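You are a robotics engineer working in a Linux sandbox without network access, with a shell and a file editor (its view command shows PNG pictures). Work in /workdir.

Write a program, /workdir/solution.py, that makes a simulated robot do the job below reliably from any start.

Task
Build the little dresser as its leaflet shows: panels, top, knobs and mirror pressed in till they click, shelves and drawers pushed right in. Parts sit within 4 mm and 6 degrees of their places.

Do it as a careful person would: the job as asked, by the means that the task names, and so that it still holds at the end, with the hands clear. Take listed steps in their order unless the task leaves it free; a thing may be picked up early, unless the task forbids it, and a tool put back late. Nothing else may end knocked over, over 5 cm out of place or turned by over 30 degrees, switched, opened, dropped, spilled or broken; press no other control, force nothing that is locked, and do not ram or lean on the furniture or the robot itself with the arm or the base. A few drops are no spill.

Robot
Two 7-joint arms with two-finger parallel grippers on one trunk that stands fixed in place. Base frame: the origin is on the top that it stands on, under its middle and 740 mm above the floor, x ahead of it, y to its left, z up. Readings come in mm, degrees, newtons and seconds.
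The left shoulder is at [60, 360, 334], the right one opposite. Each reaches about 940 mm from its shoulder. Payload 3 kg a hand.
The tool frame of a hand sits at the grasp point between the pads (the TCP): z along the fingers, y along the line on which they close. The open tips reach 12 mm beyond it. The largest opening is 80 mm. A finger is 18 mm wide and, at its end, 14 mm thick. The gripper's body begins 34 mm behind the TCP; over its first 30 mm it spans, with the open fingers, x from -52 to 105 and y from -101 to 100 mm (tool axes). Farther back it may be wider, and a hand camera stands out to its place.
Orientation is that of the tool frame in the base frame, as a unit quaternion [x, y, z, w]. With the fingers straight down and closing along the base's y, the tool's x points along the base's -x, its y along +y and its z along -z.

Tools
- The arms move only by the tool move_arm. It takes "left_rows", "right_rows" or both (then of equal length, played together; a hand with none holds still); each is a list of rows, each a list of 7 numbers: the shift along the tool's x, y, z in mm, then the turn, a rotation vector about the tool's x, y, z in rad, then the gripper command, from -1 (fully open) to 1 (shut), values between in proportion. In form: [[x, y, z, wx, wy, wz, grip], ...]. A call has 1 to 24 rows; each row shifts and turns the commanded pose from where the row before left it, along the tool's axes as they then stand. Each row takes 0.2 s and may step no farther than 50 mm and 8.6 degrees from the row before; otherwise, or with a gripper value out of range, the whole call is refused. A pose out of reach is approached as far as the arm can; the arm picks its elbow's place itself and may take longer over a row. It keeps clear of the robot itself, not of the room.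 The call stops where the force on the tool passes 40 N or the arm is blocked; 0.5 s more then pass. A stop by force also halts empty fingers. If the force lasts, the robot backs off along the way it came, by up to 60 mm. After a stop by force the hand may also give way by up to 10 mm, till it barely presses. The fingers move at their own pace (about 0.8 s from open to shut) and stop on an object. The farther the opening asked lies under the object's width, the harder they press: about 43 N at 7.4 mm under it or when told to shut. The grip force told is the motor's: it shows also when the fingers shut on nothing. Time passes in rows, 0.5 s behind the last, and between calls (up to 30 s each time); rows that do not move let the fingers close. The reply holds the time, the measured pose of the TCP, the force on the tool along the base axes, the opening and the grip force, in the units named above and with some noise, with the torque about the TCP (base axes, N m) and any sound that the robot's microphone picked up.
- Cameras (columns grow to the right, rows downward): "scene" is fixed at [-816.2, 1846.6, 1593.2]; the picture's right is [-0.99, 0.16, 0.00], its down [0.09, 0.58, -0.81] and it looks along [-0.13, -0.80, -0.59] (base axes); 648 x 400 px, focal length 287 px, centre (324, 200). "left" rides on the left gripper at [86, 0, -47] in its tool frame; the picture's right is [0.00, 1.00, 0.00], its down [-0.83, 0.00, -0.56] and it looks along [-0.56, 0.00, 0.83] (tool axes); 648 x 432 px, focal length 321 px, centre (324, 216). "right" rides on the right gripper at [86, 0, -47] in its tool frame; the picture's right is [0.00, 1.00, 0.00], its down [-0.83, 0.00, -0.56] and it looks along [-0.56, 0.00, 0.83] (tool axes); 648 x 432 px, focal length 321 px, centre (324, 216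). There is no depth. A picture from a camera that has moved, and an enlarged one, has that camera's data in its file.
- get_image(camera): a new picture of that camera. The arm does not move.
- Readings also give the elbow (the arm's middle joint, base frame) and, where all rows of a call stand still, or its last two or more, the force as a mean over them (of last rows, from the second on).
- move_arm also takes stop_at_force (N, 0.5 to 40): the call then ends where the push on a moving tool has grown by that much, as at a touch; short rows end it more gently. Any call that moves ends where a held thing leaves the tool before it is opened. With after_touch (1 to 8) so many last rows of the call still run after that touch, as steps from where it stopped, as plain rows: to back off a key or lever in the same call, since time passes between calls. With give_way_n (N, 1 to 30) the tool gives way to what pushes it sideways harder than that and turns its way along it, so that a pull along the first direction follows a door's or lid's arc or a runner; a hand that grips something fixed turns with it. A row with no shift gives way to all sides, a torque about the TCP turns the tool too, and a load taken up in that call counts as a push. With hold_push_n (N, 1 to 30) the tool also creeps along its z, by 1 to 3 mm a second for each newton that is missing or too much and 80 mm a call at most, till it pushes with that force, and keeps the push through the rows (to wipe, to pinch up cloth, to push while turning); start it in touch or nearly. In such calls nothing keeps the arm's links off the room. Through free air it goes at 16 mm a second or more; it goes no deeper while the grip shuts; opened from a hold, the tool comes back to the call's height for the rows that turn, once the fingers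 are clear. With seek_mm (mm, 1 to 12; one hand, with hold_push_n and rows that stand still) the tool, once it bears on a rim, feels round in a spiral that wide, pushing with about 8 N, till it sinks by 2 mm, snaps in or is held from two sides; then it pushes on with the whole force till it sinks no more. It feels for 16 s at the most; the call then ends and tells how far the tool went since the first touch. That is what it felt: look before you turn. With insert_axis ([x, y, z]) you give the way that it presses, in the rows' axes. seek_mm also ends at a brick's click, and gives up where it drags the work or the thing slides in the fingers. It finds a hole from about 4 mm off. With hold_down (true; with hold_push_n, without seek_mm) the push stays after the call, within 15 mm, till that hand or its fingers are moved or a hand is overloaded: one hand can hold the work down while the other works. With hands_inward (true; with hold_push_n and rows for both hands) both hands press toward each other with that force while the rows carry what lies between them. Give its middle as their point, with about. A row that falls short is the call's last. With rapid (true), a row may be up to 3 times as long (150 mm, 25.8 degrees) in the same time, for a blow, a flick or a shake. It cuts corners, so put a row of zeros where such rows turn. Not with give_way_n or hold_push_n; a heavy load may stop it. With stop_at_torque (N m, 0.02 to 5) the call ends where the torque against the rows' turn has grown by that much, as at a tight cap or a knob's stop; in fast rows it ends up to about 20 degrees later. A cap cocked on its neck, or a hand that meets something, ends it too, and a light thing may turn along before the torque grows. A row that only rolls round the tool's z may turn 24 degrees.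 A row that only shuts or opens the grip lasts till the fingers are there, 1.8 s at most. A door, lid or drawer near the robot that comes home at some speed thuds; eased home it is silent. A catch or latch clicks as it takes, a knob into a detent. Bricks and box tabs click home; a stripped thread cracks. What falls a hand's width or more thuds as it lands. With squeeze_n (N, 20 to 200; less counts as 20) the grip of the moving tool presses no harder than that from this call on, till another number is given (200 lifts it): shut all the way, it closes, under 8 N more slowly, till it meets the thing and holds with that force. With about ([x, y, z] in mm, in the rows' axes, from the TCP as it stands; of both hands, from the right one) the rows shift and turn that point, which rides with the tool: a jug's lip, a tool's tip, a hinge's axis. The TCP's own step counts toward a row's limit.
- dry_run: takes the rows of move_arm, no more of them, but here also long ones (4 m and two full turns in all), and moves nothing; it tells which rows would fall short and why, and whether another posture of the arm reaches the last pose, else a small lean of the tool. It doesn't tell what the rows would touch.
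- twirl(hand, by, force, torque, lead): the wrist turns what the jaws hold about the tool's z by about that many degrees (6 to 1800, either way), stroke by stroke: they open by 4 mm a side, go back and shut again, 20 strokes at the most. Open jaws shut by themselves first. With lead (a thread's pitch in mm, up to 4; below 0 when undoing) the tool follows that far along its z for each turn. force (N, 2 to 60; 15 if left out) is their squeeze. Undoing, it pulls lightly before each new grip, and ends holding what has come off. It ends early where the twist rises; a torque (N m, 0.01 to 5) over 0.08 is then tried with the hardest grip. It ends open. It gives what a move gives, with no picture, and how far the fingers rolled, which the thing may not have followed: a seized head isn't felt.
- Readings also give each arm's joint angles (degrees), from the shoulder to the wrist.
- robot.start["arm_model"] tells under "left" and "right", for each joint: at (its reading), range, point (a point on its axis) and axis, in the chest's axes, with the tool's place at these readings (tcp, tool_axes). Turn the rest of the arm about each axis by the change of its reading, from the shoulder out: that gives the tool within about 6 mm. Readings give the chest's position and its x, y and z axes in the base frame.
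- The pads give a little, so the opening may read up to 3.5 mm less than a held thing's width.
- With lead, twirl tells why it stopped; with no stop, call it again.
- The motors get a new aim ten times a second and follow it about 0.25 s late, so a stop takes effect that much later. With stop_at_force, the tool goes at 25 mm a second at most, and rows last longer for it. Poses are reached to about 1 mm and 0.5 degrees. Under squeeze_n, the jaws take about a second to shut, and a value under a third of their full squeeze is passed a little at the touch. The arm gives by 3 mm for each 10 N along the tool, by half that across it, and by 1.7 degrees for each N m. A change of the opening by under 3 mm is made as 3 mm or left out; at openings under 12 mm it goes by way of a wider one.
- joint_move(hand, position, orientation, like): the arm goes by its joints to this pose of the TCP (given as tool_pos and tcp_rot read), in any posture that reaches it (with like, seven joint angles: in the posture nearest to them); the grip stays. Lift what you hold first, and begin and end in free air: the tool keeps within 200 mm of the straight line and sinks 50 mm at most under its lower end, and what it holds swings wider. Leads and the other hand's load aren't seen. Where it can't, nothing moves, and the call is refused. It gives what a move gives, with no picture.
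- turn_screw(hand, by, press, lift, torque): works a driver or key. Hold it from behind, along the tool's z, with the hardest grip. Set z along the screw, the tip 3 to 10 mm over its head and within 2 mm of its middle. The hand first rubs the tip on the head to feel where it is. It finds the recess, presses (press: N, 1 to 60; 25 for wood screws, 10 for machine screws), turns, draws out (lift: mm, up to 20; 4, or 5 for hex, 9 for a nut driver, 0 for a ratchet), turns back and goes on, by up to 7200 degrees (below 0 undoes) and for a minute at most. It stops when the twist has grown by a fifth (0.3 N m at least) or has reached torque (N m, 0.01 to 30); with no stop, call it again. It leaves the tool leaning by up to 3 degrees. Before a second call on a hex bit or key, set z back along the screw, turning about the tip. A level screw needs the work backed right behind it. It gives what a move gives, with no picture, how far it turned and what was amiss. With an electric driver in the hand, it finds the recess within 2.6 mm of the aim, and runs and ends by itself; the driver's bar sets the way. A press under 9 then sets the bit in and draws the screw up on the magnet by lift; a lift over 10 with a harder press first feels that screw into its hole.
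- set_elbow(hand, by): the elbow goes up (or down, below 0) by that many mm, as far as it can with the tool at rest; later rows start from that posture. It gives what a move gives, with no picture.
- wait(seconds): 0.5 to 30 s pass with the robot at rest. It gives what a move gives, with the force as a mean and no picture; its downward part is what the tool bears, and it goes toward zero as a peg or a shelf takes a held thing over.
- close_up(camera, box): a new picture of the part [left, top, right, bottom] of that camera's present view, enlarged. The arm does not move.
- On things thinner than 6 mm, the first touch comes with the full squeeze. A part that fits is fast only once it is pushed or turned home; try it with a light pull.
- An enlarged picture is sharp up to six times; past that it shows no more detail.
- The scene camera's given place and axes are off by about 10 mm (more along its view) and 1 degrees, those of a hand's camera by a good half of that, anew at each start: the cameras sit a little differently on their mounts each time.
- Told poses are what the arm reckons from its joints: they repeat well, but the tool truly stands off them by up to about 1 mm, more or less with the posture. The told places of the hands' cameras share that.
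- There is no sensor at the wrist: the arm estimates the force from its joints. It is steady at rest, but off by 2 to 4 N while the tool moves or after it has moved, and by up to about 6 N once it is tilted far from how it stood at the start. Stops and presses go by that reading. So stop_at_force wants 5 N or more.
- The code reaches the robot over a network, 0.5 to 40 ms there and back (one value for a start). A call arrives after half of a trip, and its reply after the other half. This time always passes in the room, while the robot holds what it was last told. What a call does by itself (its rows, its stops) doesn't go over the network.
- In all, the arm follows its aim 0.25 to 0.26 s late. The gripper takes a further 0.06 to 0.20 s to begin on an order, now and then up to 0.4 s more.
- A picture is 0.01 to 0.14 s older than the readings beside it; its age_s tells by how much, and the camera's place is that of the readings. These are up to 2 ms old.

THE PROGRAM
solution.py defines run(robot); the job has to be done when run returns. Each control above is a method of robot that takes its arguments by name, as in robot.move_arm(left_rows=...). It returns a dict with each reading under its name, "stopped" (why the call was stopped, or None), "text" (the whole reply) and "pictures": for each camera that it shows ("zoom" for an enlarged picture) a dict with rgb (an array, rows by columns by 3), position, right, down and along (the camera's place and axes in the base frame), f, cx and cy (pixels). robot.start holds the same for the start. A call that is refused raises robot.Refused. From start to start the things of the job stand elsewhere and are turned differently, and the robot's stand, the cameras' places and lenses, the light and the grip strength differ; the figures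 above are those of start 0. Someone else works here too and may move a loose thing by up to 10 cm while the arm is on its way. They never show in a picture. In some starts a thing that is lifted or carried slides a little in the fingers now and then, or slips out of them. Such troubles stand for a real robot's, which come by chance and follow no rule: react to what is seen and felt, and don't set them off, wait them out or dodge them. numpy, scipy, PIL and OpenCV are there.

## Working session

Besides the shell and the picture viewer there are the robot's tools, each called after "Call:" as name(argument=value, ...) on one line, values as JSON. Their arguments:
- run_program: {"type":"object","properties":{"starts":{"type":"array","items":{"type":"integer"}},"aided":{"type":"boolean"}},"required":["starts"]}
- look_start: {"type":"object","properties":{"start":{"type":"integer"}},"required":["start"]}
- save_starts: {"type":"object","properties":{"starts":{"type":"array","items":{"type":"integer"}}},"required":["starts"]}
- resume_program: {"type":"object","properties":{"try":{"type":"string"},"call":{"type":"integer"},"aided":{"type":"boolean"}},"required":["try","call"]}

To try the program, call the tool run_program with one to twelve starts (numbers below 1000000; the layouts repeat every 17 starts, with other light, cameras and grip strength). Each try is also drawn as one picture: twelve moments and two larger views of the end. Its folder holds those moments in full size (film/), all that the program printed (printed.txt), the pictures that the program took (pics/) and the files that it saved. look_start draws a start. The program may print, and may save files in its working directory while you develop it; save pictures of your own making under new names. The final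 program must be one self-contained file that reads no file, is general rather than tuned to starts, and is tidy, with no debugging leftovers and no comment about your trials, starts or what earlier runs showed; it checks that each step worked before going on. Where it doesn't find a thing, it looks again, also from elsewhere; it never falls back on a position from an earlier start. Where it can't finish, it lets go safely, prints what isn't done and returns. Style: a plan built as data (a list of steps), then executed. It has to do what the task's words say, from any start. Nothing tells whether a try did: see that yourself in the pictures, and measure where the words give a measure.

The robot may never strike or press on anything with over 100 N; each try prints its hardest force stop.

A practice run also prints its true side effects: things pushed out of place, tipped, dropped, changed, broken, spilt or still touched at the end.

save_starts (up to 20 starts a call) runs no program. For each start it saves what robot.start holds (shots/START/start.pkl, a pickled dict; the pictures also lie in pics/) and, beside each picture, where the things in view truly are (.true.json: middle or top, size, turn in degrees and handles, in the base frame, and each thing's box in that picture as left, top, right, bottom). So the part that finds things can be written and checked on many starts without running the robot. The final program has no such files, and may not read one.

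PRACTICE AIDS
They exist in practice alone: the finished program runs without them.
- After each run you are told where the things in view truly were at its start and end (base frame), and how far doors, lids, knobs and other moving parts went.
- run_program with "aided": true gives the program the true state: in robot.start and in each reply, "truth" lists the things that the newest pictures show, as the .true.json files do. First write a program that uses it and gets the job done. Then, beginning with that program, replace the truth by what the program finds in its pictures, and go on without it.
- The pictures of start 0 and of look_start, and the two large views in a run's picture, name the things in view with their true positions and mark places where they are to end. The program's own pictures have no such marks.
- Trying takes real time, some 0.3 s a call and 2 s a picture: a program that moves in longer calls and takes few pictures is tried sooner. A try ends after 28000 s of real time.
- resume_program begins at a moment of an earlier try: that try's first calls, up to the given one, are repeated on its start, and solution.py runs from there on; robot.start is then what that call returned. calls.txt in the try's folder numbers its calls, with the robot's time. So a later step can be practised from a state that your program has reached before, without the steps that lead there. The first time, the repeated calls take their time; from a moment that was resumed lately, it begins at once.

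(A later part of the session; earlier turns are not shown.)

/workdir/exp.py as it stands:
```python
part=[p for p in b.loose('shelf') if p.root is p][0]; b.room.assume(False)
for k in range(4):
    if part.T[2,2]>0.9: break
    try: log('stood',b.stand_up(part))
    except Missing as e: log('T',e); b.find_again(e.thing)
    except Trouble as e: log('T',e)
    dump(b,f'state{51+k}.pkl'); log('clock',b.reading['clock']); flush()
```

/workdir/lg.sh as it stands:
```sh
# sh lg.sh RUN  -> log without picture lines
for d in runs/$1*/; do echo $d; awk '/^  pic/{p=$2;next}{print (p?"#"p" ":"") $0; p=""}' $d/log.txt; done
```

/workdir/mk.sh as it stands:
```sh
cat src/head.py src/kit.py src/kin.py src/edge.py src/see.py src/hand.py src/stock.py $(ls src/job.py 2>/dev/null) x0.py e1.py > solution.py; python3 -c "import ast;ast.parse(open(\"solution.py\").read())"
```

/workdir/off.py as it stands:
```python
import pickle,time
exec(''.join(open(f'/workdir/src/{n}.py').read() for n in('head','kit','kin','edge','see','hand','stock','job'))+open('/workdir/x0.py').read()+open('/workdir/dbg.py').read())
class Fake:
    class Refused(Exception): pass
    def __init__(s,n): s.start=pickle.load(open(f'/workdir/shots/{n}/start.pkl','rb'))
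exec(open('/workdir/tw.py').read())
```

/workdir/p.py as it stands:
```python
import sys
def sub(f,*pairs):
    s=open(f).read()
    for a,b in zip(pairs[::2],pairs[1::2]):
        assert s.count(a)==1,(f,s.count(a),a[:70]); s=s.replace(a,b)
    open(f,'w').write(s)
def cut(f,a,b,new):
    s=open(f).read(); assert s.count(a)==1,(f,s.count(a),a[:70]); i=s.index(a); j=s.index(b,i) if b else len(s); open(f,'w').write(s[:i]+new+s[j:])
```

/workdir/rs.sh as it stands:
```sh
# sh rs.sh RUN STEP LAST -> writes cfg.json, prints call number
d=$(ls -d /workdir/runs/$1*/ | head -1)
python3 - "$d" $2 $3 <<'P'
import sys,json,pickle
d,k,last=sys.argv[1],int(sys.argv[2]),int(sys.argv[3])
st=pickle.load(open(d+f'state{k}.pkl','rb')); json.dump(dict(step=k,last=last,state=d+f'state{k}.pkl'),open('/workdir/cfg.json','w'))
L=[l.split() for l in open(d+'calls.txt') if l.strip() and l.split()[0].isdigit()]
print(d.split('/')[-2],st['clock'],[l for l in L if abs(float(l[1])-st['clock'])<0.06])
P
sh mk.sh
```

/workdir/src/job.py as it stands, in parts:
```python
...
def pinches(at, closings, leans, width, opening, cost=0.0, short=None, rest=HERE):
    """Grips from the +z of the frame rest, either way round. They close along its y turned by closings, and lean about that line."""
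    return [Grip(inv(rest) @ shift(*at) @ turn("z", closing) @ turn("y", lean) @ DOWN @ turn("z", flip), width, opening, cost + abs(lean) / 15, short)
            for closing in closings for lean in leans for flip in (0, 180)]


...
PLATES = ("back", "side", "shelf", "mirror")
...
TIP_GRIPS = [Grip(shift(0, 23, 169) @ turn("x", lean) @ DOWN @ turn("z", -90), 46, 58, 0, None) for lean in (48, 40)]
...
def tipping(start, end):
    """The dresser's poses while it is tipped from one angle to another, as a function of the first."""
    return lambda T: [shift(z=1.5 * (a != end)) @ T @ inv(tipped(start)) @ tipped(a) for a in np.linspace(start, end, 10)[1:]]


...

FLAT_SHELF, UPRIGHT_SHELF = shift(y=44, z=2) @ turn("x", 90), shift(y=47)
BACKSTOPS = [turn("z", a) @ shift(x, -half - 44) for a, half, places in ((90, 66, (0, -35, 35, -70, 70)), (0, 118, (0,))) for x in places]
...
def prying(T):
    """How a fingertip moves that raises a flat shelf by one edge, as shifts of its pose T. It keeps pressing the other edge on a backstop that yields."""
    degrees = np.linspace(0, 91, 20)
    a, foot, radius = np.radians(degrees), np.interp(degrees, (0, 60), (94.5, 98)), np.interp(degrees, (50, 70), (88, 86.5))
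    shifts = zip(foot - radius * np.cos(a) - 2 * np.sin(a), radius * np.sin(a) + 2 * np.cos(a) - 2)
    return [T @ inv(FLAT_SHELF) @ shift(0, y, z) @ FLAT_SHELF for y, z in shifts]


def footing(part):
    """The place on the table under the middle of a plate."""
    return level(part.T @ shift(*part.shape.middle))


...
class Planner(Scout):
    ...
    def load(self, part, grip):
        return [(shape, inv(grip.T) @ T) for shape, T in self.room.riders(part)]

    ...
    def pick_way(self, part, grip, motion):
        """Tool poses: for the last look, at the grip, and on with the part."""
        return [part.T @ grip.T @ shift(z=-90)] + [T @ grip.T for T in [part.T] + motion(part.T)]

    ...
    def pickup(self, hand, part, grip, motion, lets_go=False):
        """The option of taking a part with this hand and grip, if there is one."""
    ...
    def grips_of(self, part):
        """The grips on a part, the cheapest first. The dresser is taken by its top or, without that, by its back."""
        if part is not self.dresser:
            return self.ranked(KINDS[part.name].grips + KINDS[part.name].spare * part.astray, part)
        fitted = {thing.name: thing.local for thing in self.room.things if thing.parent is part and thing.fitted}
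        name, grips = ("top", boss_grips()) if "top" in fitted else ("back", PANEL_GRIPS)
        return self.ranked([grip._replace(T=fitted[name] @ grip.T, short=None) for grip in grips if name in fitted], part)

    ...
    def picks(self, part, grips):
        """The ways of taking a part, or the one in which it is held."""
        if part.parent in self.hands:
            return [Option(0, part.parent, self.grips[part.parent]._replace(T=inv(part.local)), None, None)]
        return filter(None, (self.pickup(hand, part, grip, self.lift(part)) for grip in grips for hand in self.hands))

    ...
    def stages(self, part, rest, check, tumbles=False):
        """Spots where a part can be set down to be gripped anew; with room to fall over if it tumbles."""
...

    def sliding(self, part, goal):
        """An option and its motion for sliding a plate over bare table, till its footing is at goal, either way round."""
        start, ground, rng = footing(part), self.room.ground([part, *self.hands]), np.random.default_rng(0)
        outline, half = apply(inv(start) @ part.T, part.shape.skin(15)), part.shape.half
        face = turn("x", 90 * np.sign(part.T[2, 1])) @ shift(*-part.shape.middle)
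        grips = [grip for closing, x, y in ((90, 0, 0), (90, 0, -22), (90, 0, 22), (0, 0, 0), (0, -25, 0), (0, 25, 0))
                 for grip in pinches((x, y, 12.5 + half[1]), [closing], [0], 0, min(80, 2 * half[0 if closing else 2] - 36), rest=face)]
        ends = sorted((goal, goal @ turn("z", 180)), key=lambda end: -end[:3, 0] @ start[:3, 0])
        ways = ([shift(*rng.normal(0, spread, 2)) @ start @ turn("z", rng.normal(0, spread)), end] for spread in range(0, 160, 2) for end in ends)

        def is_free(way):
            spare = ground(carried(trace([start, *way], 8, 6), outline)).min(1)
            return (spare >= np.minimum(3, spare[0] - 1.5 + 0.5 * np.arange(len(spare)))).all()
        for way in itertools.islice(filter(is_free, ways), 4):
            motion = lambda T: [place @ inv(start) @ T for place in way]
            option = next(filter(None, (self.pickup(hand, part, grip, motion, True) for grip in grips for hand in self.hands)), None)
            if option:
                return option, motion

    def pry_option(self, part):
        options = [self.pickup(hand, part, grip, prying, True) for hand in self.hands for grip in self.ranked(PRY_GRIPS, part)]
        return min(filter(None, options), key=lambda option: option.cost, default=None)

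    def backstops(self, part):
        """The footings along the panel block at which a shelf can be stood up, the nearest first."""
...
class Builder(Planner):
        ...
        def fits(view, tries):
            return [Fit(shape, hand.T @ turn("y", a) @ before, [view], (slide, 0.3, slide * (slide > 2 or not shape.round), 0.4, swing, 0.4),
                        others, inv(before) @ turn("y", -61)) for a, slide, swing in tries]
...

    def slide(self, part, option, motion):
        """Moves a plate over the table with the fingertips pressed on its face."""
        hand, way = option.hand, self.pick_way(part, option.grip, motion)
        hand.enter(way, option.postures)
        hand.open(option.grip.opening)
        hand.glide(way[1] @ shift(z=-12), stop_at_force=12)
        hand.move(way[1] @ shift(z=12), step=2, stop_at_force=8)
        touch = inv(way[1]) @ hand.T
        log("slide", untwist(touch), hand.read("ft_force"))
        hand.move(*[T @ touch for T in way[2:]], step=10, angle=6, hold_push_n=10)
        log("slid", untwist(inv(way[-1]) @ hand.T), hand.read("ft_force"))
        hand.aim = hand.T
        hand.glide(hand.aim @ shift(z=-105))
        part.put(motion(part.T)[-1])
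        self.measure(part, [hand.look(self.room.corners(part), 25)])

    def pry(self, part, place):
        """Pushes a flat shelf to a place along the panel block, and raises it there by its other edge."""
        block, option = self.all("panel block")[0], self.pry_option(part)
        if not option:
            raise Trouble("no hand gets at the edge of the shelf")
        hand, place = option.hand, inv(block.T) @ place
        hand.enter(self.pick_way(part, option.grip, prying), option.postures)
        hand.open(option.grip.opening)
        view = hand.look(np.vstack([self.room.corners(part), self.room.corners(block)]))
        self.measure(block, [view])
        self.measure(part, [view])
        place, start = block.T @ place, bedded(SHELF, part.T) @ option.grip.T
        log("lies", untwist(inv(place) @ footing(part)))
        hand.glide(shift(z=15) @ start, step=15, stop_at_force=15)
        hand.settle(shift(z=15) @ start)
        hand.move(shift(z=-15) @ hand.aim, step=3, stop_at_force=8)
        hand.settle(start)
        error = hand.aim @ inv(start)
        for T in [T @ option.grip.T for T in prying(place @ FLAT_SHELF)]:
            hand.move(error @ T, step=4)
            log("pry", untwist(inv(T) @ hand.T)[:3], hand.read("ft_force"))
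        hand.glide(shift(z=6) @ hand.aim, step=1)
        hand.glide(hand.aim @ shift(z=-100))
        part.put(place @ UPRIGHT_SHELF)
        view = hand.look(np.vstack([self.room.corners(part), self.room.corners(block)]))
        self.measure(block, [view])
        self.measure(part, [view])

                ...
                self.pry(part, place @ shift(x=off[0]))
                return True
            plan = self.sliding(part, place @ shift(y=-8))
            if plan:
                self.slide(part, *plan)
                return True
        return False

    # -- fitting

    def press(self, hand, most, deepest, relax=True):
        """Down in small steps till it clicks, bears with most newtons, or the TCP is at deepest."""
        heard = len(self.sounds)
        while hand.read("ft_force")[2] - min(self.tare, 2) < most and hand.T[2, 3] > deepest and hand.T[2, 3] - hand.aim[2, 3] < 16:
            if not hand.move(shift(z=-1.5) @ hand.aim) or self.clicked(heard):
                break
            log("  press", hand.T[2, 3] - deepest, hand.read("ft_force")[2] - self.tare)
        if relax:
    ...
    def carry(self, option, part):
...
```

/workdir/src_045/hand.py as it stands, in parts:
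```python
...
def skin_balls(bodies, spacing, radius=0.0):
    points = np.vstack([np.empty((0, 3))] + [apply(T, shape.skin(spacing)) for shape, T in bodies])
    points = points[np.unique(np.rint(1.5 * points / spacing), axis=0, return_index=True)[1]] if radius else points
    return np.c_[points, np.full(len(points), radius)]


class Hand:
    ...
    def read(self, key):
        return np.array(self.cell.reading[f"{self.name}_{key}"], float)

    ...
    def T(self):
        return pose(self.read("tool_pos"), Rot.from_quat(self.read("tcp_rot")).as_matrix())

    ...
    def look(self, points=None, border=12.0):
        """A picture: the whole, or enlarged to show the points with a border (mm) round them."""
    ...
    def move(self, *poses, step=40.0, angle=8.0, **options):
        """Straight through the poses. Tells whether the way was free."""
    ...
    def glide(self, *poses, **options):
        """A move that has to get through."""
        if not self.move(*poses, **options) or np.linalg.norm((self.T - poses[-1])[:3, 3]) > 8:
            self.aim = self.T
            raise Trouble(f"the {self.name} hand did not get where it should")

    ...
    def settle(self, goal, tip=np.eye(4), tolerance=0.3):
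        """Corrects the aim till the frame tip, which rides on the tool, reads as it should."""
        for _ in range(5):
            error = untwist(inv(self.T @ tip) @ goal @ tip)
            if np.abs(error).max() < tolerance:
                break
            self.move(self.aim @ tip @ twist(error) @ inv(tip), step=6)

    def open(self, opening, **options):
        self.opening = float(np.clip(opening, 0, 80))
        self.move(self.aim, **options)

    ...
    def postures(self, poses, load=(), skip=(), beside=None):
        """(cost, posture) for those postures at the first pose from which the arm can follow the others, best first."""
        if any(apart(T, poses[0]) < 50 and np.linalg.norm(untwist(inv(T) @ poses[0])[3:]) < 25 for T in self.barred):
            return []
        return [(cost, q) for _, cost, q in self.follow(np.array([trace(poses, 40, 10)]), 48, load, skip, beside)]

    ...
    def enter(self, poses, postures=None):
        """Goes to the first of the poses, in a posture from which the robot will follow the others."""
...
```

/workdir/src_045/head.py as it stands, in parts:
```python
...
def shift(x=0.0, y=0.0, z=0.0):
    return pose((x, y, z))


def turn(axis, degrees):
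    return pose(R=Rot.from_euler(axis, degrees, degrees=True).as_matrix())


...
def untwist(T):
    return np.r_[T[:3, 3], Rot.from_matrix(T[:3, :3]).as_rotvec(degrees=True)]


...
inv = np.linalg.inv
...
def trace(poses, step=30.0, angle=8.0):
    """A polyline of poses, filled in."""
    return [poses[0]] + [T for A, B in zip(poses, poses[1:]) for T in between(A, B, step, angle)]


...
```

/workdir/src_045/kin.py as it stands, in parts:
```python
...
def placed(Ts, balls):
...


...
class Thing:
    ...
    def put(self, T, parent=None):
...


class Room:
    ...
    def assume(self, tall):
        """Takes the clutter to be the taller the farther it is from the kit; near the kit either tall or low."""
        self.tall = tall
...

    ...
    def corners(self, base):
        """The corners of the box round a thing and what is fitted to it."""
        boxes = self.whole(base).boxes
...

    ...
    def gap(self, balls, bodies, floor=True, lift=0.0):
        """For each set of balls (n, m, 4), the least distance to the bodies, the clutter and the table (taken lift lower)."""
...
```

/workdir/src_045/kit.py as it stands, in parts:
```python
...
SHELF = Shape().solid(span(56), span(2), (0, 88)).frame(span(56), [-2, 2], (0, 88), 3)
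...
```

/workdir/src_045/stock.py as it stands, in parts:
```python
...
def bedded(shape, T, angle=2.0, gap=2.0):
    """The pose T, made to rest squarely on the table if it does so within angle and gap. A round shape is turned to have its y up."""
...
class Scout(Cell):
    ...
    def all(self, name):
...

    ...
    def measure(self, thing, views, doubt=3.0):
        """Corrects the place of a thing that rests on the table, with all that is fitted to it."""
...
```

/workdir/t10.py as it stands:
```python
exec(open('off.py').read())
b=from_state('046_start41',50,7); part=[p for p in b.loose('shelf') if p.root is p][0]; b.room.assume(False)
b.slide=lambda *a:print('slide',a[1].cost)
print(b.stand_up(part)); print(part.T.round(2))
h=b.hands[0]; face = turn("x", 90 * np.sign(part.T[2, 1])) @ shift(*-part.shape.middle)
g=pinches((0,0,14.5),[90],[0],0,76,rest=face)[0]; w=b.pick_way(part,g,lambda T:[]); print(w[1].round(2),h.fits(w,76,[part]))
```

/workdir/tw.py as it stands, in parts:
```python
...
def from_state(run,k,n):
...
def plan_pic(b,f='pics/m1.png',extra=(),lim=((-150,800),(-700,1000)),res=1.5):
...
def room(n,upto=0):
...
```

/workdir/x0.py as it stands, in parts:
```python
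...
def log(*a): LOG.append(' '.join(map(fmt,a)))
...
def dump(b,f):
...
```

```bash
cd /workdir && sed -i 's/pinches((x, y, 12.5 + half\[1\])/pinches((x, y, 13 + half[1])/' src/job.py && python3 t10.py | head -2 && sh rs.sh 046_start41 50 6
```

```text
slide 2.945858077580217
True
046_start41 447.6 [['387', '447.6', 's', 'move_arm'], ['388', '447.6', 's', 'close_up']]
```

Call:
resume_program(try="046_start41", call=388)

```text
start 41: the program ran to its end; ended at 505 s after 52 calls; force stops 0; side effects: none; picture: runs/051_start41/film.png
truly, at the start (base frame, mm): dresser plinth middle [238.0, 113.0, 9.0], turned 44.0 degrees; slide-in shelf middle [441.0, 237.0, 49.0], turned -3.0 degrees; slide-in shelf middle [439.0, 196.0, 49.0], turned -3.0 degrees; little drawer middle [420.0, -116.0, 19.0], turned -178.0 degrees; little drawer middle [228.0, -253.0, 19.0], turned 167.0 degrees; back panel middle [447.0, 360.0, 80.0], turned -3.0 degrees; side panel middle [445.0, 319.0, 80.0], turned -93.0 degrees; side panel middle [443.0, 278.0, 80.0], turned -93.0 degrees; dresser top middle [233.0, 328.0, 14.0], turned -71.0 degrees; round mirror middle [438.0, 155.0, 57.0], turned -3.0 degrees; dresser leaflet middle [646.0, -77.0, 133.0], turned -91.0 degrees; panel block middle [442.0, 257.0, 10.0], turned -93.0 degrees; knob block middle [446.0, -243.0, 9.0], turned -92.0 degrees; dish divider middle [265.0, 495.0, 35.0], turned -180.0 degrees; dish divider middle [265.0, 535.0, 35.0], turned -180.0 degrees; dish divider middle [265.0, 575.0, 35.0], turned -180.0 degrees
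truly, at the end (base frame, mm): dresser plinth middle [424.0, 28.0, 54.0], turned 75.0 degrees; slide-in shelf middle [505.0, 255.0, 44.0], turned -92.0 degrees; slide-in shelf middle [436.0, 196.0, 49.0], turned -2.0 degrees; little drawer middle [200.0, -88.0, 19.0], turned 155.0 degrees; little drawer middle [420.0, -116.0, 19.0], turned -178.0 degrees; back panel middle [356.0, 46.0, 10.0], turned -105.0 degrees; side panel middle [371.0, 103.0, 57.0], turned -105.0 degrees; side panel middle [341.0, -11.0, 57.0], turned 75.0 degrees; dresser top middle [283.0, 66.0, 54.0], turned 75.0 degrees; round mirror middle [435.0, 155.0, 57.0], turned -2.0 degrees; panel block middle [439.0, 257.0, 10.0], turned -92.0 degrees; dish divider middle [265.0, 495.0, 35.0], turned -180.0 degrees; dresser leaflet middle [646.0, -77.0, 133.0], turned -91.0 degrees; dish divider middle [265.0, 535.0, 35.0], turned -180.0 degrees; divider block middle [265.0, 555.0, 9.0], turned -90.0 degrees; dish divider middle [265.0, 575.0, 35.0], turned -180.0 degrees
```

```bash
cd /workdir && cut -c1-110 runs/051_start41/log.txt | grep -v pic | head -70
```

```text
off [-3.4 -49.0 0.2 0.0 -0.1 -87.7]
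  STOP 462.00 stopped in row 8 (left hand): the force on the tool changed by as much as was asked; the command
slide [-0.2 -0.2 -0.3 0.2 0.3 0.0] [-0.8 1.5 2.6]
slid [-2.5 -0.3 -0.0 0.1 -0.2 0.3] [3.6 1.7 10.7]
measure shelf 0.89 [1.7 0.4 0.3 0.0 0.0 -1.4]
stood True
clock 467.40
off [0.4 -9.6 0.3 0.0 -0.0 -1.4]
measure panel block 0.75 [0.2 -0.8 0.1 -0.0 -0.0 -0.0]
measure shelf 0.89 [-0.2 0.2 0.1 -0.0 -0.0 -0.0]
lies [1.1 -9.2 0.0 -0.1 -0.1 -1.4]
pry [1.0 0.7 -0.3] [6.4 1.7 0.9]
pry [1.1 -0.1 1.2] [2.5 2.4 -2.1]
pry [1.1 0.1 0.4] [3.9 0.7 -2.1]
pry [0.7 -0.1 0.0] [2.2 1.1 -1.7]
pry [0.9 0.3 0.3] [2.9 0.7 -1.4]
pry [1.0 0.3 0.1] [2.4 0.0 1.0]
pry [0.4 0.2 -0.5] [3.7 0.2 -0.8]
pry [0.7 0.6 -0.4] [3.0 0.4 0.2]
pry [0.8 0.3 -0.7] [3.0 0.5 0.3]
pry [0.6 0.7 -0.5] [3.4 2.5 1.9]
pry [0.5 0.9 -0.9] [4.1 2.1 1.2]
pry [0.5 0.4 -1.4] [5.0 3.0 2.0]
pry [0.3 1.3 -1.2] [3.7 3.7 3.4]
pry [0.5 0.6 -1.9] [4.5 2.3 3.4]
pry [0.4 0.9 -1.9] [5.1 3.0 4.3]
pry [0.4 0.8 -2.2] [4.1 1.5 4.9]
pry [0.3 0.9 -2.0] [2.9 3.4 4.4]
pry [0.6 0.4 -2.2] [1.9 1.0 4.0]
pry [0.7 0.1 -2.1] [1.2 1.1 5.7]
pry [0.5 0.3 -1.9] [1.9 1.1 3.5]
measure panel block 0.79 [-3.3 0.3 0.0 -0.0 0.0 0.3]
measure shelf 0.58 [-2.6 -3.3 0.0 0.0 0.0 0.4]
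stood True
clock 505.40
```

```bash
cd /workdir && python3 - <<'E'
from p import *
sub('src/job.py','np.linspace(0, 91, 20)','np.linspace(0, 89.3, 20)','UPRIGHT_SHELF = shift(y=44, z=2) @ turn("x", 90), shift(y=47)','UPRIGHT_SHELF = shift(y=44, z=2) @ turn("x", 90), shift(y=42)')
cut('src/job.py','    def sliding(self','    def pry_option','''    def sliding(self, part, goal):
        """An option and its motion for sliding a plate along till its footing is at goal, straight or by a detour."""
        start, half, rng, bodies = footing(part), part.shape.half, np.random.default_rng(0), self.room.bodies([part])
        outline, face = skin_balls([(part.shape, inv(start) @ part.T)], 15), turn("x", 90 * np.sign(part.T[2, 1])) @ shift(*-part.shape.middle)
        grips = [grip for closing, x, y in ((90, 0, 0), (90, 0, -22), (90, 0, 22), (0, 0, 0), (0, -25, 0), (0, 25, 0))
                 for grip in pinches((x, y, 13 + half[1]), [closing], [0], 0, min(80, 2 * half[0 if closing else 2] - 36), rest=face)]

        def is_free(via):
            spare = self.room.gap(placed(trace([start, via, goal], 8, 6), outline), bodies, lift=50)
            return spare.min() >= min(3, spare[0] - 1)
        detours = (shift(*rng.normal(0, spread, 2)) @ start @ turn("z", rng.normal(0, spread)) for spread in range(160))
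        for via in itertools.islice(filter(is_free, detours), 4):
            motion = lambda T: [place @ inv(start) @ T for place in (via, goal)]
            option = next(filter(None, (self.pickup(hand, part, grip, motion, True) for grip in grips for hand in self.hands)), None)
            if option:
                return option, motion

''')
cut('src/job.py','    def slide(self, part','    # -- fitting\n','''    # -- plates that have fallen flat

    def slide(self, part, goal):
        """Moves a plate along with the fingertips pressed on its face, till its footing is at goal. Tells whether there was a way."""
        option, motion = self.sliding(part, goal) or (None, None)
        if not option:
            return False
        hand, way = option.hand, self.pick_way(part, option.grip, motion)
        hand.enter(way, option.postures)
        hand.open(option.grip.opening)
        self.measure(part, [hand.look(self.room.corners(part), 20)])
        way = self.pick_way(part, option.grip, motion)
        hand.glide(way[1] @ shift(z=-12), stop_at_force=12)
        hand.move(way[1] @ shift(z=12), step=2, stop_at_force=8)
        touch = inv(way[1]) @ hand.T
        log("slide", untwist(touch), untwist(goal))
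        hand.move(*[T @ touch for T in way[2:]], step=10, angle=6, hold_push_n=10)
        log("slid", untwist(inv(way[-1]) @ hand.T), hand.read("ft_force"))
        hand.aim = hand.T
        hand.glide(hand.aim @ shift(z=-105))
        part.put(bedded(part.shape, motion(part.T)[-1], 45, 200))
        self.measure(part, [hand.look(self.room.corners(part), 25)])
        return True

    def pry(self, part, place):
        """Pushes a flat shelf to a place along the panel block, and raises it there by its other edge. Tells whether a hand could."""
        block, option = self.all("panel block")[0], self.pry_option(part)
        if not option:
            return False
        hand, place = option.hand, inv(block.T) @ place

        def measure_both():
            view = hand.look(np.vstack([self.room.corners(part), self.room.corners(block)]))
            self.measure(block, [view])
            self.measure(part, [view])
        hand.enter(self.pick_way(part, option.grip, prying), option.postures)
        hand.open(option.grip.opening)
        measure_both()
        place, start = block.T @ place, bedded(SHELF, part.T) @ option.grip.T
        log("lies", untwist(inv(place) @ footing(part)))
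        self.failures.append((part, option.grip.T))
        hand.glide(shift(z=15) @ start, step=15, stop_at_force=15)
        hand.settle(shift(z=15) @ start)
        hand.move(shift(z=-15) @ hand.aim, step=3, stop_at_force=8)
        hand.settle(start)
        hand.move(*[hand.aim @ inv(start) @ T @ option.grip.T for T in prying(place @ FLAT_SHELF)], step=4, stop_at_force=20)
        hand.glide(shift(z=6) @ hand.aim, step=1)
        hand.glide(hand.aim @ shift(z=-100))
        part.put(place @ UPRIGHT_SHELF)
        measure_both()
        return True

    def work_loose(self, part):
        """Slides a flat plate to where the jaws can take it. A shelf is too wide for them, so it is stood up. Tells whether anything was done."""
        if part.name != "shelf":
            rest = inv(footing(part)) @ bedded(part.shape, part.T, 45, 200)
            spots = self.stages(part, rest, lambda: any(self.picks(part, self.grips_of(part))))
            return any(spot.check() and self.slide(part, spot.T @ inv(rest)) for spot in spots)
        for place in self.backstops(part):
            alike = [part.T @ shift(z=44) @ turn(axis, 180) @ shift(z=-44) for axis in "xyz"]
            part.put(max([part.T, *alike], key=lambda T: np.trace(inv(place @ FLAT_SHELF) @ T)))
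            off = untwist(inv(place) @ part.T @ inv(FLAT_SHELF))
            if self.pry(part, place @ shift(x=off[0])) if (np.abs(off) < (18, 20, 1, 2, 2, 10)).all() else self.slide(part, place @ shift(y=-8)):
                return True
        return False

''')
sub('src/job.py','''            if not option:
                break
            if part.name == "knob block":
                self.homes.setdefault(part, part.T)
            self.carry(option, part)
''','''            flat = [part for part in parts if name in PLATES and not part.parent and abs(part.T[2, 1]) > 0.8]
            if option:
                if part.name == "knob block":
                    self.homes.setdefault(part, part.T)
                self.carry(option, part)
            elif self.room.tall or not any(map(self.work_loose, flat)):
                break
''')
E
rm exp.py; sh rs.sh 046_start41 50 8; python3 - <<'E'
import json
c=json.load(open('/workdir/cfg.json')); c['step']=7; json.dump(c,open('/workdir/cfg.json','w'))
E
cat sm.sh st.sh
```

```text
046_start41 447.6 [['387', '447.6', 's', 'move_arm'], ['388', '447.6', 's', 'close_up']]
# sh sm.sh RUN -> short summary of each try
for d in runs/$1*/; do echo "$(basename $d): $(awk '/^done/{k=$2;ok=$3;c=$5} END{print "step",k,ok,c}' $d/log.txt)"; awk '/^  pic/{p=$2} /^==/{s=$2} /^TROUBLE|^LOST|pop|thud|crack|^seek/{l=substr($0,1,110); if(l!=last) print "   ",s,"#"p,l; last=l}' $d/log.txt | head -${2:-14}; done
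# sh st.sh RUN STEP [width] -> log of one step
sh lg.sh $1 | sed -n "/^== $2 /,/^done $2 /p" | sed 's/stopped in row \([0-9]*\) (\([lr]\)[a-z]* hand): the force on the tool changed.*row.s lin[e]*/row\1\2/; s/; the commanded pose is now the measured one//' | cut -c1-${3:-170}
```

Call:
resume_program(try="046_start41", call=388)

```text
start 41: the program ran to its end; ended at 596 s after 125 calls; force stops 0; side effects: none; picture: runs/052_start41/film.png
truly, at the start (base frame, mm): dresser plinth middle [238.0, 113.0, 9.0], turned 44.0 degrees; slide-in shelf middle [441.0, 237.0, 49.0], turned -3.0 degrees; slide-in shelf middle [439.0, 196.0, 49.0], turned -3.0 degrees; little drawer middle [420.0, -116.0, 19.0], turned -178.0 degrees; little drawer middle [228.0, -253.0, 19.0], turned 167.0 degrees; back panel middle [447.0, 360.0, 80.0], turned -3.0 degrees; side panel middle [445.0, 319.0, 80.0], turned -93.0 degrees; side panel middle [443.0, 278.0, 80.0], turned -93.0 degrees; dresser top middle [233.0, 328.0, 14.0], turned -71.0 degrees; round mirror middle [438.0, 155.0, 57.0], turned -3.0 degrees; dresser leaflet middle [646.0, -77.0, 133.0], turned -91.0 degrees; panel block middle [442.0, 257.0, 10.0], turned -93.0 degrees; knob block middle [446.0, -243.0, 9.0], turned -92.0 degrees; dish divider middle [265.0, 495.0, 35.0], turned -180.0 degrees; dish divider middle [265.0, 535.0, 35.0], turned -180.0 degrees; dish divider middle [265.0, 575.0, 35.0], turned -180.0 degrees
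truly, at the end (base frame, mm): dresser plinth middle [423.0, 28.0, 54.0], turned 75.0 degrees; slide-in shelf middle [334.0, 51.0, 57.0], turned -104.0 degrees; slide-in shelf middle [374.0, 40.0, 57.0], turned -105.0 degrees; back panel middle [355.0, 46.0, 10.0], turned -105.0 degrees; side panel middle [370.0, 103.0, 57.0], turned -105.0 degrees; side panel middle [341.0, -12.0, 57.0], turned 75.0 degrees; dresser top middle [282.0, 65.0, 54.0], turned 75.0 degrees; round mirror middle [434.0, 155.0, 57.0], turned -2.0 degrees; panel block middle [438.0, 257.0, 10.0], turned -92.0 degrees; dresser leaflet middle [646.0, -77.0, 133.0], turned -91.0 degrees; knob block middle [446.0, -243.0, 9.0], turned -92.0 degrees
slide shelf 2 in: no grip gets the shelf to its place
```

```bash
cd /workdir && cut -c1-110 runs/052_start41/log.txt | grep -v "pic\|press" | head -70
```

```text
== 7 slide shelf 1 in
carry shelf right 4.09 [0.0 0.0 76.0 180.0 0.0 0.0] False
measure panel block 0.83 [-0.6 -0.7 0.0 -0.0 0.1 0.5]
adjust shelf 0.94 [0.0 0.0 0.0 -0.0 0.0 0.0]
grip shelf right 3.50 [-0.2 -0.3 0.0 0.2 0.3 -0.0]
measure plinth 0.74 [-0.0 -0.3 0.1 -0.1 0.1 0.5]
measure plinth 0.77 [-0.2 -0.0 0.1 -0.1 0.1 -0.0]
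entered 81.68 [0.4 0.1 2.0]
in -0.82 []
done 7 True clock 496.20 cpu 1.39
== 8 slide shelf 2 in
TROUBLE no grip gets the shelf to its place
measure shelf 0.88 [0.7 0.2 0.4 -0.0 -0.0 0.1]
  STOP 514.40 stopped in row 10 (left hand): the force on the tool changed by as much as was asked; the comman
slide [-0.2 0.3 0.4 -0.1 -0.0 0.1] [559.0 251.8 -0.2 0.0 0.2 87.8]
slid [-2.2 0.1 0.3 -0.1 -0.3 0.4] [2.8 2.4 10.2]
measure shelf 0.89 [1.4 0.1 0.1 0.0 0.0 -1.2]
measure panel block 0.74 [0.7 -0.1 0.0 -0.0 0.0 -0.5]
measure shelf 0.87 [-0.5 -0.2 0.2 -0.0 0.0 -0.1]
lies [1.0 -8.0 0.2 -0.1 -0.1 -0.7]
measure panel block 0.78 [-3.5 0.6 0.1 -0.0 0.0 0.3]
measure shelf 0.85 [-3.6 0.9 0.0 0.0 -0.0 0.3]
carry shelf right 3.99 [0.0 0.0 76.0 0.0 180.0 0.0] False
measure shelf 0.79 [-0.4 -0.2 0.0 -0.0 0.0 0.4]
grip shelf right 3.50 [0.2 -0.2 0.9 0.1 0.0 0.2]
measure plinth 0.78 [-0.8 -0.6 0.0 0.0 0.0 0.3]
measure plinth 0.80 [0.1 0.0 -0.1 0.0 -0.0 0.0]
entered 82.22 [0.6 -2.2 2.7]
in -0.68 []
done 8 True clock 595.60 cpu 3.31
```

```bash
cd /workdir && echo '{"last":99,"seed":1,"drop":{"shelf":2,"mirror":1,"knob":1}}' > cfg.json && sh mk.sh
```

```text
(no output)
```

Call:
run_program(starts=[1,3,5,7,9,11])

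```text
start 1: the program ran to its end; ended at 3498 s after 2629 calls; force stops 0; side effects: none; picture: runs/053_start1/film.png
truly, at the start (base frame, mm): dresser plinth middle [408.0, 26.0, 9.0], turned -28.0 degrees; slide-in shelf middle [530.0, 276.0, 49.0], turned -13.0 degrees; slide-in shelf middle [520.0, 236.0, 49.0], turned -13.0 degrees; little drawer middle [420.0, -149.0, 19.0], turned 171.0 degrees; little drawer middle [216.0, -212.0, 19.0], turned 163.0 degrees; back panel middle [559.0, 395.0, 80.0], turned -13.0 degrees; side panel middle [549.0, 355.0, 80.0], turned -103.0 degrees; side panel middle [539.0, 316.0, 80.0], turned -103.0 degrees; dresser top middle [362.0, 309.0, 14.0], turned 87.0 degrees; drawer knob middle [523.0, -260.0, 8.0], turned 110.0 degrees; round mirror middle [511.0, 196.0, 57.0], turned -13.0 degrees; dresser leaflet middle [644.0, -65.0, 133.0], turned -90.0 degrees; panel block middle [535.0, 296.0, 10.0], turned -103.0 degrees; white corner tray middle [469.0, -440.0, 15.0], turned -90.0 degrees; dish divider middle [265.0, 495.0, 35.0], turned -180.0 degrees; dish divider middle [265.0, 535.0, 35.0], turned -180.0 degrees
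truly, at the end (base frame, mm): dresser plinth middle [408.0, 41.0, 9.0], turned 76.0 degrees; back panel middle [365.0, 51.0, 79.0], turned 76.0 degrees; side panel middle [396.0, -17.0, 79.0], turned -104.0 degrees; side panel middle [425.0, 97.0, 79.0], turned -104.0 degrees; dresser top middle [408.0, 41.0, 154.0], turned 76.0 degrees; drawer knob middle [463.0, 26.0, 121.0], turned 76.0 degrees; round mirror middle [520.0, 193.0, 57.0], turned -16.0 degrees; carousel leaflet middle [459.0, 750.0, 133.0], turned -90.0 degrees; panel block middle [547.0, 292.0, 10.0], turned -105.0 degrees
press the top on: something keeps the fingers from the top
press the top on: the top is not where it was
slide shelf 1 in: the right arm was stopped on its way
slide shelf 1 in: the shelf is not where it was
slide shelf 1 in: the right arm was stopped on its way
slide shelf 1 in: the shelf is not where it was
slide shelf 2 in: no grip gets the shelf to its place
slide shelf 2 in: the shelf is not where it was
slide shelf 2 in: the shelf is not where it was
slide shelf 2 in: the shelf is not where it was
slide shelf 2 in: the shelf is not where it was
push drawer 3 in: the left arm does not get there
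press knob 1 in: the left arm was stopped on its way
press knob 1 in: the knob is not where it was
press knob 3 in: no grip gets the knob to its place
press knob 3 in: the knob is not where it was
stand the dresser up: the plinth has shifted
press the mirror in: the left arm was stopped on its way
press the mirror in: the mirror is not where it was
press the mirror in: the mirror is nowhere to be seen
press the mirror in: the mirror is nowhere to be seen
press the mirror in: the mirror is nowhere to be seen
press the mirror in: the mirror is nowhere to be seen
 self.others, self.pivot)
                               ~~~~~~~^^^^^^^^^^^^^^^^^^^^^^^^^^^^^^^^^^^^^^^^^^^^^^^^^^^
  File "solution.py", line 497, in outline
    seen = seen[~hidden(eye, world[seen], [(shape, T @ facing), *others, *view.blinds])]
                 ~~~~~~^^^^^^^^^^^^^^^^^^^^^^^^^^^^^^^^^^^^^^^^^^^^^^^^^^^^^^^^^^^^^^^^
  File "solution.py", line 441, in hidden
    near, far = np.minimum(t0, t1).max(2), np.maximum(t0, t1).min(2)
                                           ~~~~~~~~~~~~~~~~~~~~~~^^^
    return umr_minimum(a, axis, None, out, keepdims, initial, where)
  File "solution.py", line 2275, in _alarm
    def _alarm(*a): raise RuntimeError('too slow')
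                    ^^^^^^^^^^^^^^^^^^^^^^^^^^^^^^
RuntimeError: too slow

start 3: the program ran to its end; ended at 338 s after 289 calls; force stops 0; side effects: none; picture: runs/053_start3/film.png
truly, at the start (base frame, mm): dresser plinth middle [233.0, 89.0, 9.0], turned -98.0 degrees; slide-in shelf middle [446.0, 232.0, 49.0], turned -4.0 degrees; slide-in shelf middle [443.0, 191.0, 49.0], turned -4.0 degrees; little drawer middle [200.0, -77.0, 19.0], turned -175.0 degrees; little drawer middle [442.0, -46.0, 19.0], turned 166.0 degrees; little drawer middle [210.0, -226.0, 19.0], turned -152.0 degrees; back panel middle [455.0, 355.0, 80.0], turned -4.0 degrees; side panel middle [452.0, 314.0, 80.0], turned -94.0 degrees; side panel middle [449.0, 273.0, 80.0], turned -94.0 degrees; dresser top middle [278.0, 278.0, 14.0], turned -78.0 degrees; round mirror middle [440.0, 150.0, 57.0], turned -4.0 degrees; dresser leaflet middle [641.0, -52.0, 133.0], turned -89.0 degrees; knob block middle [430.0, -230.0, 9.0], turned -90.0 degrees; panel block middle [447.0, 252.0, 10.0], turned -94.0 degrees; dish divider middle [265.0, 495.0, 35.0], turned -180.0 degrees; dish divider middle [265.0, 535.0, 35.0], turned -180.0 degrees
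truly, at the end (base frame, mm): dresser plinth middle [339.0, 60.0, 9.0], turned 75.0 degrees; slide-in shelf middle [446.0, 232.0, 49.0], turned -4.0 degrees; slide-in shelf middle [443.0, 191.0, 49.0], turned -4.0 degrees; little drawer middle [200.0, -77.0, 19.0], turned -175.0 degrees; little drawer middle [442.0, -46.0, 19.0], turned 166.0 degrees; little drawer middle [210.0, -226.0, 19.0], turned -152.0 degrees; back panel middle [296.0, 71.0, 79.0], turned 75.0 degrees; side panel middle [357.0, 116.0, 79.0], turned 75.0 degrees; side panel middle [327.0, 2.0, 79.0], turned -105.0 degrees; dresser top middle [339.0, 60.0, 154.0], turned 75.0 degrees; drawer knob middle [380.0, -230.0, 20.0], turned -90.0 degrees; drawer knob middle [423.0, -192.0, 8.0], turned -105.0 degrees; drawer knob middle [463.0, -270.0, 8.0], turned -90.0 degrees; round mirror middle [440.0, 150.0, 57.0], turned -4.0 degrees
stand the dresser where there is room: there is no room to lay the dresser down
lay it on its back: no hand can tip the dresser
lay it on its back: no hand can tip the dresser
FAILED 6

start 5: the program ran to its end; ended at 660 s after 490 calls; force stops 0; side effects: none; picture: runs/053_start5/film.png
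truly, at the start (base frame, mm): dresser plinth middle [319.0, 146.0, 9.0], turned -29.0 degrees; slide-in shelf middle [460.0, 395.0, 49.0], turned 29.0 degrees; slide-in shelf middle [480.0, 359.0, 49.0], turned 29.0 degrees; little drawer middle [423.0, 1.0, 19.0], turned -176.0 degrees; little drawer middle [256.0, -136.0, 19.0], turned -179.0 degrees; back panel middle [401.0, 503.0, 80.0], turned 29.0 degrees; side panel middle [421.0, 467.0, 80.0], turned -61.0 degrees; side panel middle [440.0, 431.0, 80.0], turned -61.0 degrees; dresser top middle [233.0, 455.0, 14.0], turned 167.0 degrees; drawer knob middle [480.0, -130.0, 20.0], turned -90.0 degrees; round mirror middle [499.0, 323.0, 57.0], turned 29.0 degrees; dresser leaflet middle [622.0, 15.0, 133.0], turned -88.0 degrees; panel block middle [450.0, 413.0, 10.0], turned -61.0 degrees; dish divider middle [265.0, 595.0, 35.0], turned -180.0 degrees; dish divider middle [265.0, 635.0, 35.0], turned -180.0 degrees; knob block middle [430.0, -130.0, 9.0], turned -90.0 degrees
truly, at the end (base frame, mm): dresser plinth middle [385.0, 140.0, 54.0], turned 90.0 degrees; slide-in shelf middle [586.0, 335.0, 14.0], turned 90.0 degrees; slide-in shelf middle [365.0, 326.0, 2.0], turned 118.0 degrees; little drawer middle [423.0, 1.0, 19.0], turned -176.0 degrees; little drawer middle [256.0, -136.0, 19.0], turned -179.0 degrees; back panel middle [315.0, 140.0, 10.0], turned 90.0 degrees; side panel middle [316.0, 199.0, 57.0], turned -90.0 degrees; side panel middle [315.0, 81.0, 57.0], turned -90.0 degrees; dresser top middle [240.0, 140.0, 54.0], turned 90.0 degrees; round mirror middle [499.0, 323.0, 57.0], turned 29.0 degrees
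slide shelf 1 in: the right arm was stopped on its way
slide shelf 1 in: the shelf is not where it was
slide shelf 1 in: the left arm was stopped on its way
slide shelf 1 in: the shelf is not where it was
slide shelf 1 in: no grip gets the shelf to its place
slide shelf 1 in: no grip gets the shelf to its place
FAILED 7

start 7: the program ran to its end; ended at 559 s after 424 calls; force stops 0; side effects: none; picture: runs/053_start7/film.png
truly, at the start (base frame, mm): dresser plinth middle [238.0, 113.0, 9.0], turned 44.0 degrees; slide-in shelf middle [441.0, 237.0, 49.0], turned -3.0 degrees; slide-in shelf middle [439.0, 196.0, 49.0], turned -3.0 degrees; little drawer middle [200.0, -88.0, 19.0], turned 155.0 degrees; little drawer middle [420.0, -116.0, 19.0], turned -178.0 degrees; little drawer middle [228.0, -253.0, 19.0], turned 167.0 degrees; back panel middle [447.0, 360.0, 80.0], turned -3.0 degrees; side panel middle [445.0, 319.0, 80.0], turned -93.0 degrees; side panel middle [443.0, 278.0, 80.0], turned -93.0 degrees; dresser top middle [233.0, 328.0, 14.0], turned -71.0 degrees; drawer knob middle [446.0, -243.0, 20.0], turned -92.0 degrees; drawer knob middle [477.0, -292.0, 8.0], turned -1.0 degrees; round mirror middle [438.0, 155.0, 57.0], turned -3.0 degrees; dresser leaflet middle [646.0, -77.0, 133.0], turned -91.0 degrees; dish divider middle [265.0, 495.0, 35.0], turned -180.0 degrees; carousel leaflet middle [459.0, 750.0, 133.0], turned -90.0 degrees
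truly, at the end (base frame, mm): dresser plinth middle [503.0, 9.0, 54.0], turned 75.0 degrees; slide-in shelf middle [442.0, 216.0, 56.0], turned -3.0 degrees; slide-in shelf middle [439.0, 194.0, 49.0], turned -3.0 degrees; little drawer middle [200.0, -88.0, 19.0], turned 155.0 degrees; little drawer middle [420.0, -116.0, 19.0], turned -178.0 degrees; little drawer middle [228.0, -253.0, 19.0], turned 167.0 degrees; back panel middle [436.0, 27.0, 10.0], turned -105.0 degrees; side panel middle [451.0, 84.0, 57.0], turned -105.0 degrees; side panel middle [420.0, -30.0, 57.0], turned 75.0 degrees; dresser top middle [363.0, 47.0, 54.0], turned 75.0 degrees; drawer knob middle [396.0, -242.0, 20.0], turned -92.0 degrees; drawer knob middle [446.0, -243.0, 20.0], turned -92.0 degrees; drawer knob middle [477.0, -292.0, 8.0], turned -1.0 degrees; round mirror middle [438.0, 155.0, 57.0], turned -3.0 degrees
press the top on: the right arm does not get there
press the top on: the top is not between the fingers
press the top on: the top is not where it was
slide shelf 1 in: the right arm was stopped on its way
slide shelf 1 in: the shelf is not where it was
slide shelf 1 in: no grip gets the shelf to its place
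slide shelf 1 in: no grip gets the shelf to its place
FAILED 7

start 9: the program ran to its end; ended at 461 s after 360 calls; force stops 0; side effects: none; picture: runs/053_start9/film.png
truly, at the start (base frame, mm): dresser plinth middle [247.0, 50.0, 9.0], turned -59.0 degrees; slide-in shelf middle [490.0, 270.0, 49.0], turned 6.0 degrees; slide-in shelf middle [494.0, 229.0, 49.0], turned 6.0 degrees; little drawer middle [263.0, -113.0, 19.0], turned 166.0 degrees; little drawer middle [415.0, -60.0, 19.0], turned 176.0 degrees; little drawer middle [238.0, -267.0, 19.0], turned 175.0 degrees; back panel middle [478.0, 393.0, 80.0], turned 6.0 degrees; side panel middle [482.0, 352.0, 80.0], turned -84.0 degrees; side panel middle [486.0, 311.0, 80.0], turned -84.0 degrees; dresser top middle [305.0, 320.0, 14.0], turned -27.0 degrees; drawer knob middle [444.0, -208.0, 8.0], turned 135.0 degrees; drawer knob middle [481.0, -201.0, 8.0], turned 120.0 degrees; round mirror middle [498.0, 189.0, 57.0], turned 6.0 degrees; dresser leaflet middle [627.0, -95.0, 133.0], turned -88.0 degrees; knob block middle [427.0, -244.0, 9.0], turned -88.0 degrees; panel block middle [488.0, 291.0, 10.0], turned -84.0 degrees
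truly, at the end (base frame, mm): dresser plinth middle [463.0, 80.0, 54.0], turned 90.0 degrees; slide-in shelf middle [399.0, 106.0, 68.0], turned 121.0 degrees; slide-in shelf middle [494.0, 229.0, 49.0], turned 6.0 degrees; little drawer middle [263.0, -113.0, 19.0], turned 166.0 degrees; little drawer middle [415.0, -60.0, 19.0], turned 176.0 degrees; little drawer middle [238.0, -267.0, 19.0], turned 175.0 degrees; back panel middle [393.0, 80.0, 10.0], turned 90.0 degrees; side panel middle [393.0, 139.0, 57.0], turned 90.0 degrees; side panel middle [393.0, 21.0, 57.0], turned -90.0 degrees; dresser top middle [318.0, 80.0, 54.0], turned 90.0 degrees; drawer knob middle [390.0, -308.0, 8.0], turned -2.0 degrees; drawer knob middle [444.0, -208.0, 8.0], turned 135.0 degrees; drawer knob middle [481.0, -201.0, 8.0], turned 120.0 degrees; round mirror middle [498.0, 189.0, 57.0], turned 6.0 degrees
slide shelf 1 in: the right arm was stopped on its way
slide shelf 1 in: the shelf is not where it was
slide shelf 1 in: no grip gets the shelf to its place
slide shelf 1 in: no grip gets the shelf to its place
FAILED 7

start 11: the program ran to its end; ended at 1767 s after 1436 calls; force stops 0; side effects: dr rack tipped; picture: runs/053_start11/film.png
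truly, at the start (base frame, mm): dresser plinth middle [425.0, 92.0, 9.0], turned 173.0 degrees; slide-in shelf middle [492.0, 293.0, 49.0], turned 10.0 degrees; slide-in shelf middle [499.0, 253.0, 49.0], turned 10.0 degrees; little drawer middle [166.0, 7.0, 19.0], turned -178.0 degrees; little drawer middle [441.0, -81.0, 19.0], turned 173.0 degrees; little drawer middle [184.0, -165.0, 19.0], turned -152.0 degrees; back panel middle [470.0, 414.0, 80.0], turned 10.0 degrees; side panel middle [477.0, 374.0, 80.0], turned -80.0 degrees; side panel middle [484.0, 334.0, 80.0], turned -80.0 degrees; dresser top middle [209.0, 195.0, 14.0], turned -72.0 degrees; drawer knob middle [388.0, -298.0, 8.0], turned -7.0 degrees; drawer knob middle [423.0, -196.0, 8.0], turned 106.0 degrees; round mirror middle [506.0, 213.0, 57.0], turned 10.0 degrees; dresser leaflet middle [644.0, -65.0, 133.0], turned -90.0 degrees; panel block middle [488.0, 314.0, 10.0], turned -80.0 degrees; dish divider middle [265.0, 495.0, 35.0], turned -180.0 degrees
truly, at the end (base frame, mm): dresser plinth middle [434.0, 78.0, 9.0], turned 91.0 degrees; back panel middle [390.0, 77.0, 79.0], turned -89.0 degrees; side panel middle [438.0, 19.0, 79.0], turned 91.0 degrees; dresser top middle [434.0, 78.0, 154.0], turned 91.0 degrees; round mirror middle [410.0, 78.0, 206.0], turned -89.0 degrees
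slide shelf 1 in: the right arm was stopped on its way
slide shelf 1 in: the shelf is not where it was
slide shelf 1 in: the shelf is not where it was
slide shelf 2 in: no grip gets the shelf to its place
slide shelf 2 in: the shelf is not where it was
push drawer 1 in: the right arm was stopped on its way
push drawer 1 in: the drawer is not where it was
press knob 1 in: the right arm was stopped on its way
press knob 1 in: the knob is not where it was
press the mirror in: the left hand did not get where it should
press the mirror in: the mirror is not where it was
press the mirror in: the plinth is not where it was
```

```bash
cd /workdir && sh sm.sh 053 16
```

```text
053_start1: step 16 True 1810.90
    4 #38 TROUBLE something keeps the fingers from the top
    4 #39 TROUBLE the top is not where it was
    7 #53 TROUBLE the right arm was stopped on its way
    7 #53 LOST shelf 0.00 ['heard: snap', 'heard: thud']
    7 #53 TROUBLE the shelf is not where it was
    7 #58 TROUBLE the right arm was stopped on its way
    7 #58 LOST shelf 0.00 ['heard: snap', 'heard: thud']
    7 #58 TROUBLE the shelf is not where it was
    8 #65 TROUBLE no grip gets the shelf to its place
    8 #71 TROUBLE the shelf is not where it was
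    11 #120 TROUBLE the left arm does not get there
    12 #130 TROUBLE the left arm was stopped on its way
    12 #130 LOST knob 0.00 ['heard: snap', 'heard: thud']
    12 #130 TROUBLE the knob is not where it was
    14 #146 TROUBLE no grip gets the knob to its place
    14 #150 TROUBLE the knob is not where it was
053_start11: step 18 True 1766.70
    7 #47 TROUBLE the right arm was stopped on its way
    7 #47 LOST shelf 0.00 ['heard: snap', 'heard: snap']
    7 #47 TROUBLE the shelf is not where it was
    7 #52 LOST shelf 0.00 ['heard: snap', 'heard: snap']
    7 #52 TROUBLE the shelf is not where it was
    8 #59 TROUBLE no grip gets the shelf to its place
    8 #61 TROUBLE the shelf is not where it was
    9 #76 TROUBLE the right arm was stopped on its way
    9 #76 LOST drawer 0.00 ['heard: snap', 'heard: snap']
    9 #76 TROUBLE the drawer is not where it was
    12 #108 TROUBLE the right arm was stopped on its way
    12 #108 LOST knob 0.00 ['heard: snap', 'heard: snap']
    12 #108 TROUBLE the knob is not where it was
    17 #137 TROUBLE the left hand did not get where it should
    17 #137 LOST mirror 0.00 ['heard: snap', 'heard: snap']
    17 #137 TROUBLE the mirror is not where it was
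053_start3: step 6 False 331.50
    5 #41 TROUBLE there is no room to lay the dresser down
    6 #44 TROUBLE no hand can tip the dresser
053_start5: step 7 False 641.00
    7 #50 TROUBLE the right arm was stopped on its way
    7 #50 LOST shelf 0.00 ['heard: snap', 'heard: thud']
    7 #50 TROUBLE the shelf is not where it was
    7 #55 TROUBLE the left arm was stopped on its way
    7 #55 LOST shelf 0.00 ['heard: thud', 'heard: thud']
    7 #55 TROUBLE the shelf is not where it was
    7 #59 TROUBLE no grip gets the shelf to its place
053_start7: step 7 False 545.40
    4 #37 TROUBLE the right arm does not get there
    4 #41 TROUBLE the top is not between the fingers
    4 #42 TROUBLE the top is not where it was
    7 #56 TROUBLE the right arm was stopped on its way
    7 #56 LOST shelf 0.00 ['heard: snap', 'heard: thud']
    7 #56 TROUBLE the shelf is not where it was
    7 #60 TROUBLE no grip gets the shelf to its place
053_start9: step 7 False 449.50
    7 #47 TROUBLE the right arm was stopped on its way
    7 #47 LOST shelf 0.00 ['heard: snap', 'heard: snap']
    7 #47 TROUBLE the shelf is not where it was
    7 #51 TROUBLE no grip gets the shelf to its place
```

```bash
cd /workdir && sh st.sh 053_start3 5 150; sh st.sh 053_start3 6 150; cat > t10.py <<'E'
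exec(open('off.py').read())
b=from_state('053_start3',6,3)
for tall in (True,False):
    b.room.assume(tall)
    for h in b.hands:
        for g in TIP_GRIPS:
            w=b.pick_way(b.dresser,g,tipping(0,90)); w+=[w[-1]@shift(z=-105)]
            print(tall,h.name,h.fits(w[:2],58,[b.dresser]),h.fits(w[1:],58,[b.dresser],skip=[b.dresser]),[round(c,1) for c,q in h.postures(w,b.load(b.dresser,g),[b.dresser])[:3]])
plan_pic(b,lim=((-50,800),(-500,700)))
E
python3 t10.py
```

```text
== 5 stand the dresser where there is room
TROUBLE there is no room to lay the dresser down
carry plinth right 12.61 [-0.0 24.0 168.0 -127.3 127.3 0.0] [340.0 60.0 0.0 0.0 0.0 75.0]
#42 measure plinth 0.87 [0.5 0.0 0.4 -0.0 0.0 0.1]
grip plinth right 45.90 [-0.1 0.1 -0.0 0.1 -0.2 -0.1]
#43 in hand plinth 0.81 [0.2 -0.0 -0.2 0.1 -0.2 0.0]
set down [-0.1 0.7 0.7 0.1 0.2 0.4]
#44 measure plinth 0.86 [-0.2 0.2 0.2 0.1 0.1 0.4]
done 5 True clock 331.50 cpu 11.25
== 6 lay it on its back
TROUBLE no hand can tip the dresser
TROUBLE no hand can tip the dresser
done 6 False clock 331.50 cpu 1.38
True left 2.8128178739877825 17.444864915386265 []
True left 2.544458327407199 17.765595679866458 []
True right 2.8128178739877825 17.444864915386265 [np.float64(4.0), np.float64(4.3)]
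True right 2.544458327407199 17.765595679866458 []
False left 2.8128178739877825 17.444864915386265 []
False left 2.544458327407199 17.765595679866458 []
False right 2.8128178739877825 17.444864915386265 [np.float64(4.0)]
False right 2.544458327407199 17.765595679866458 []
```

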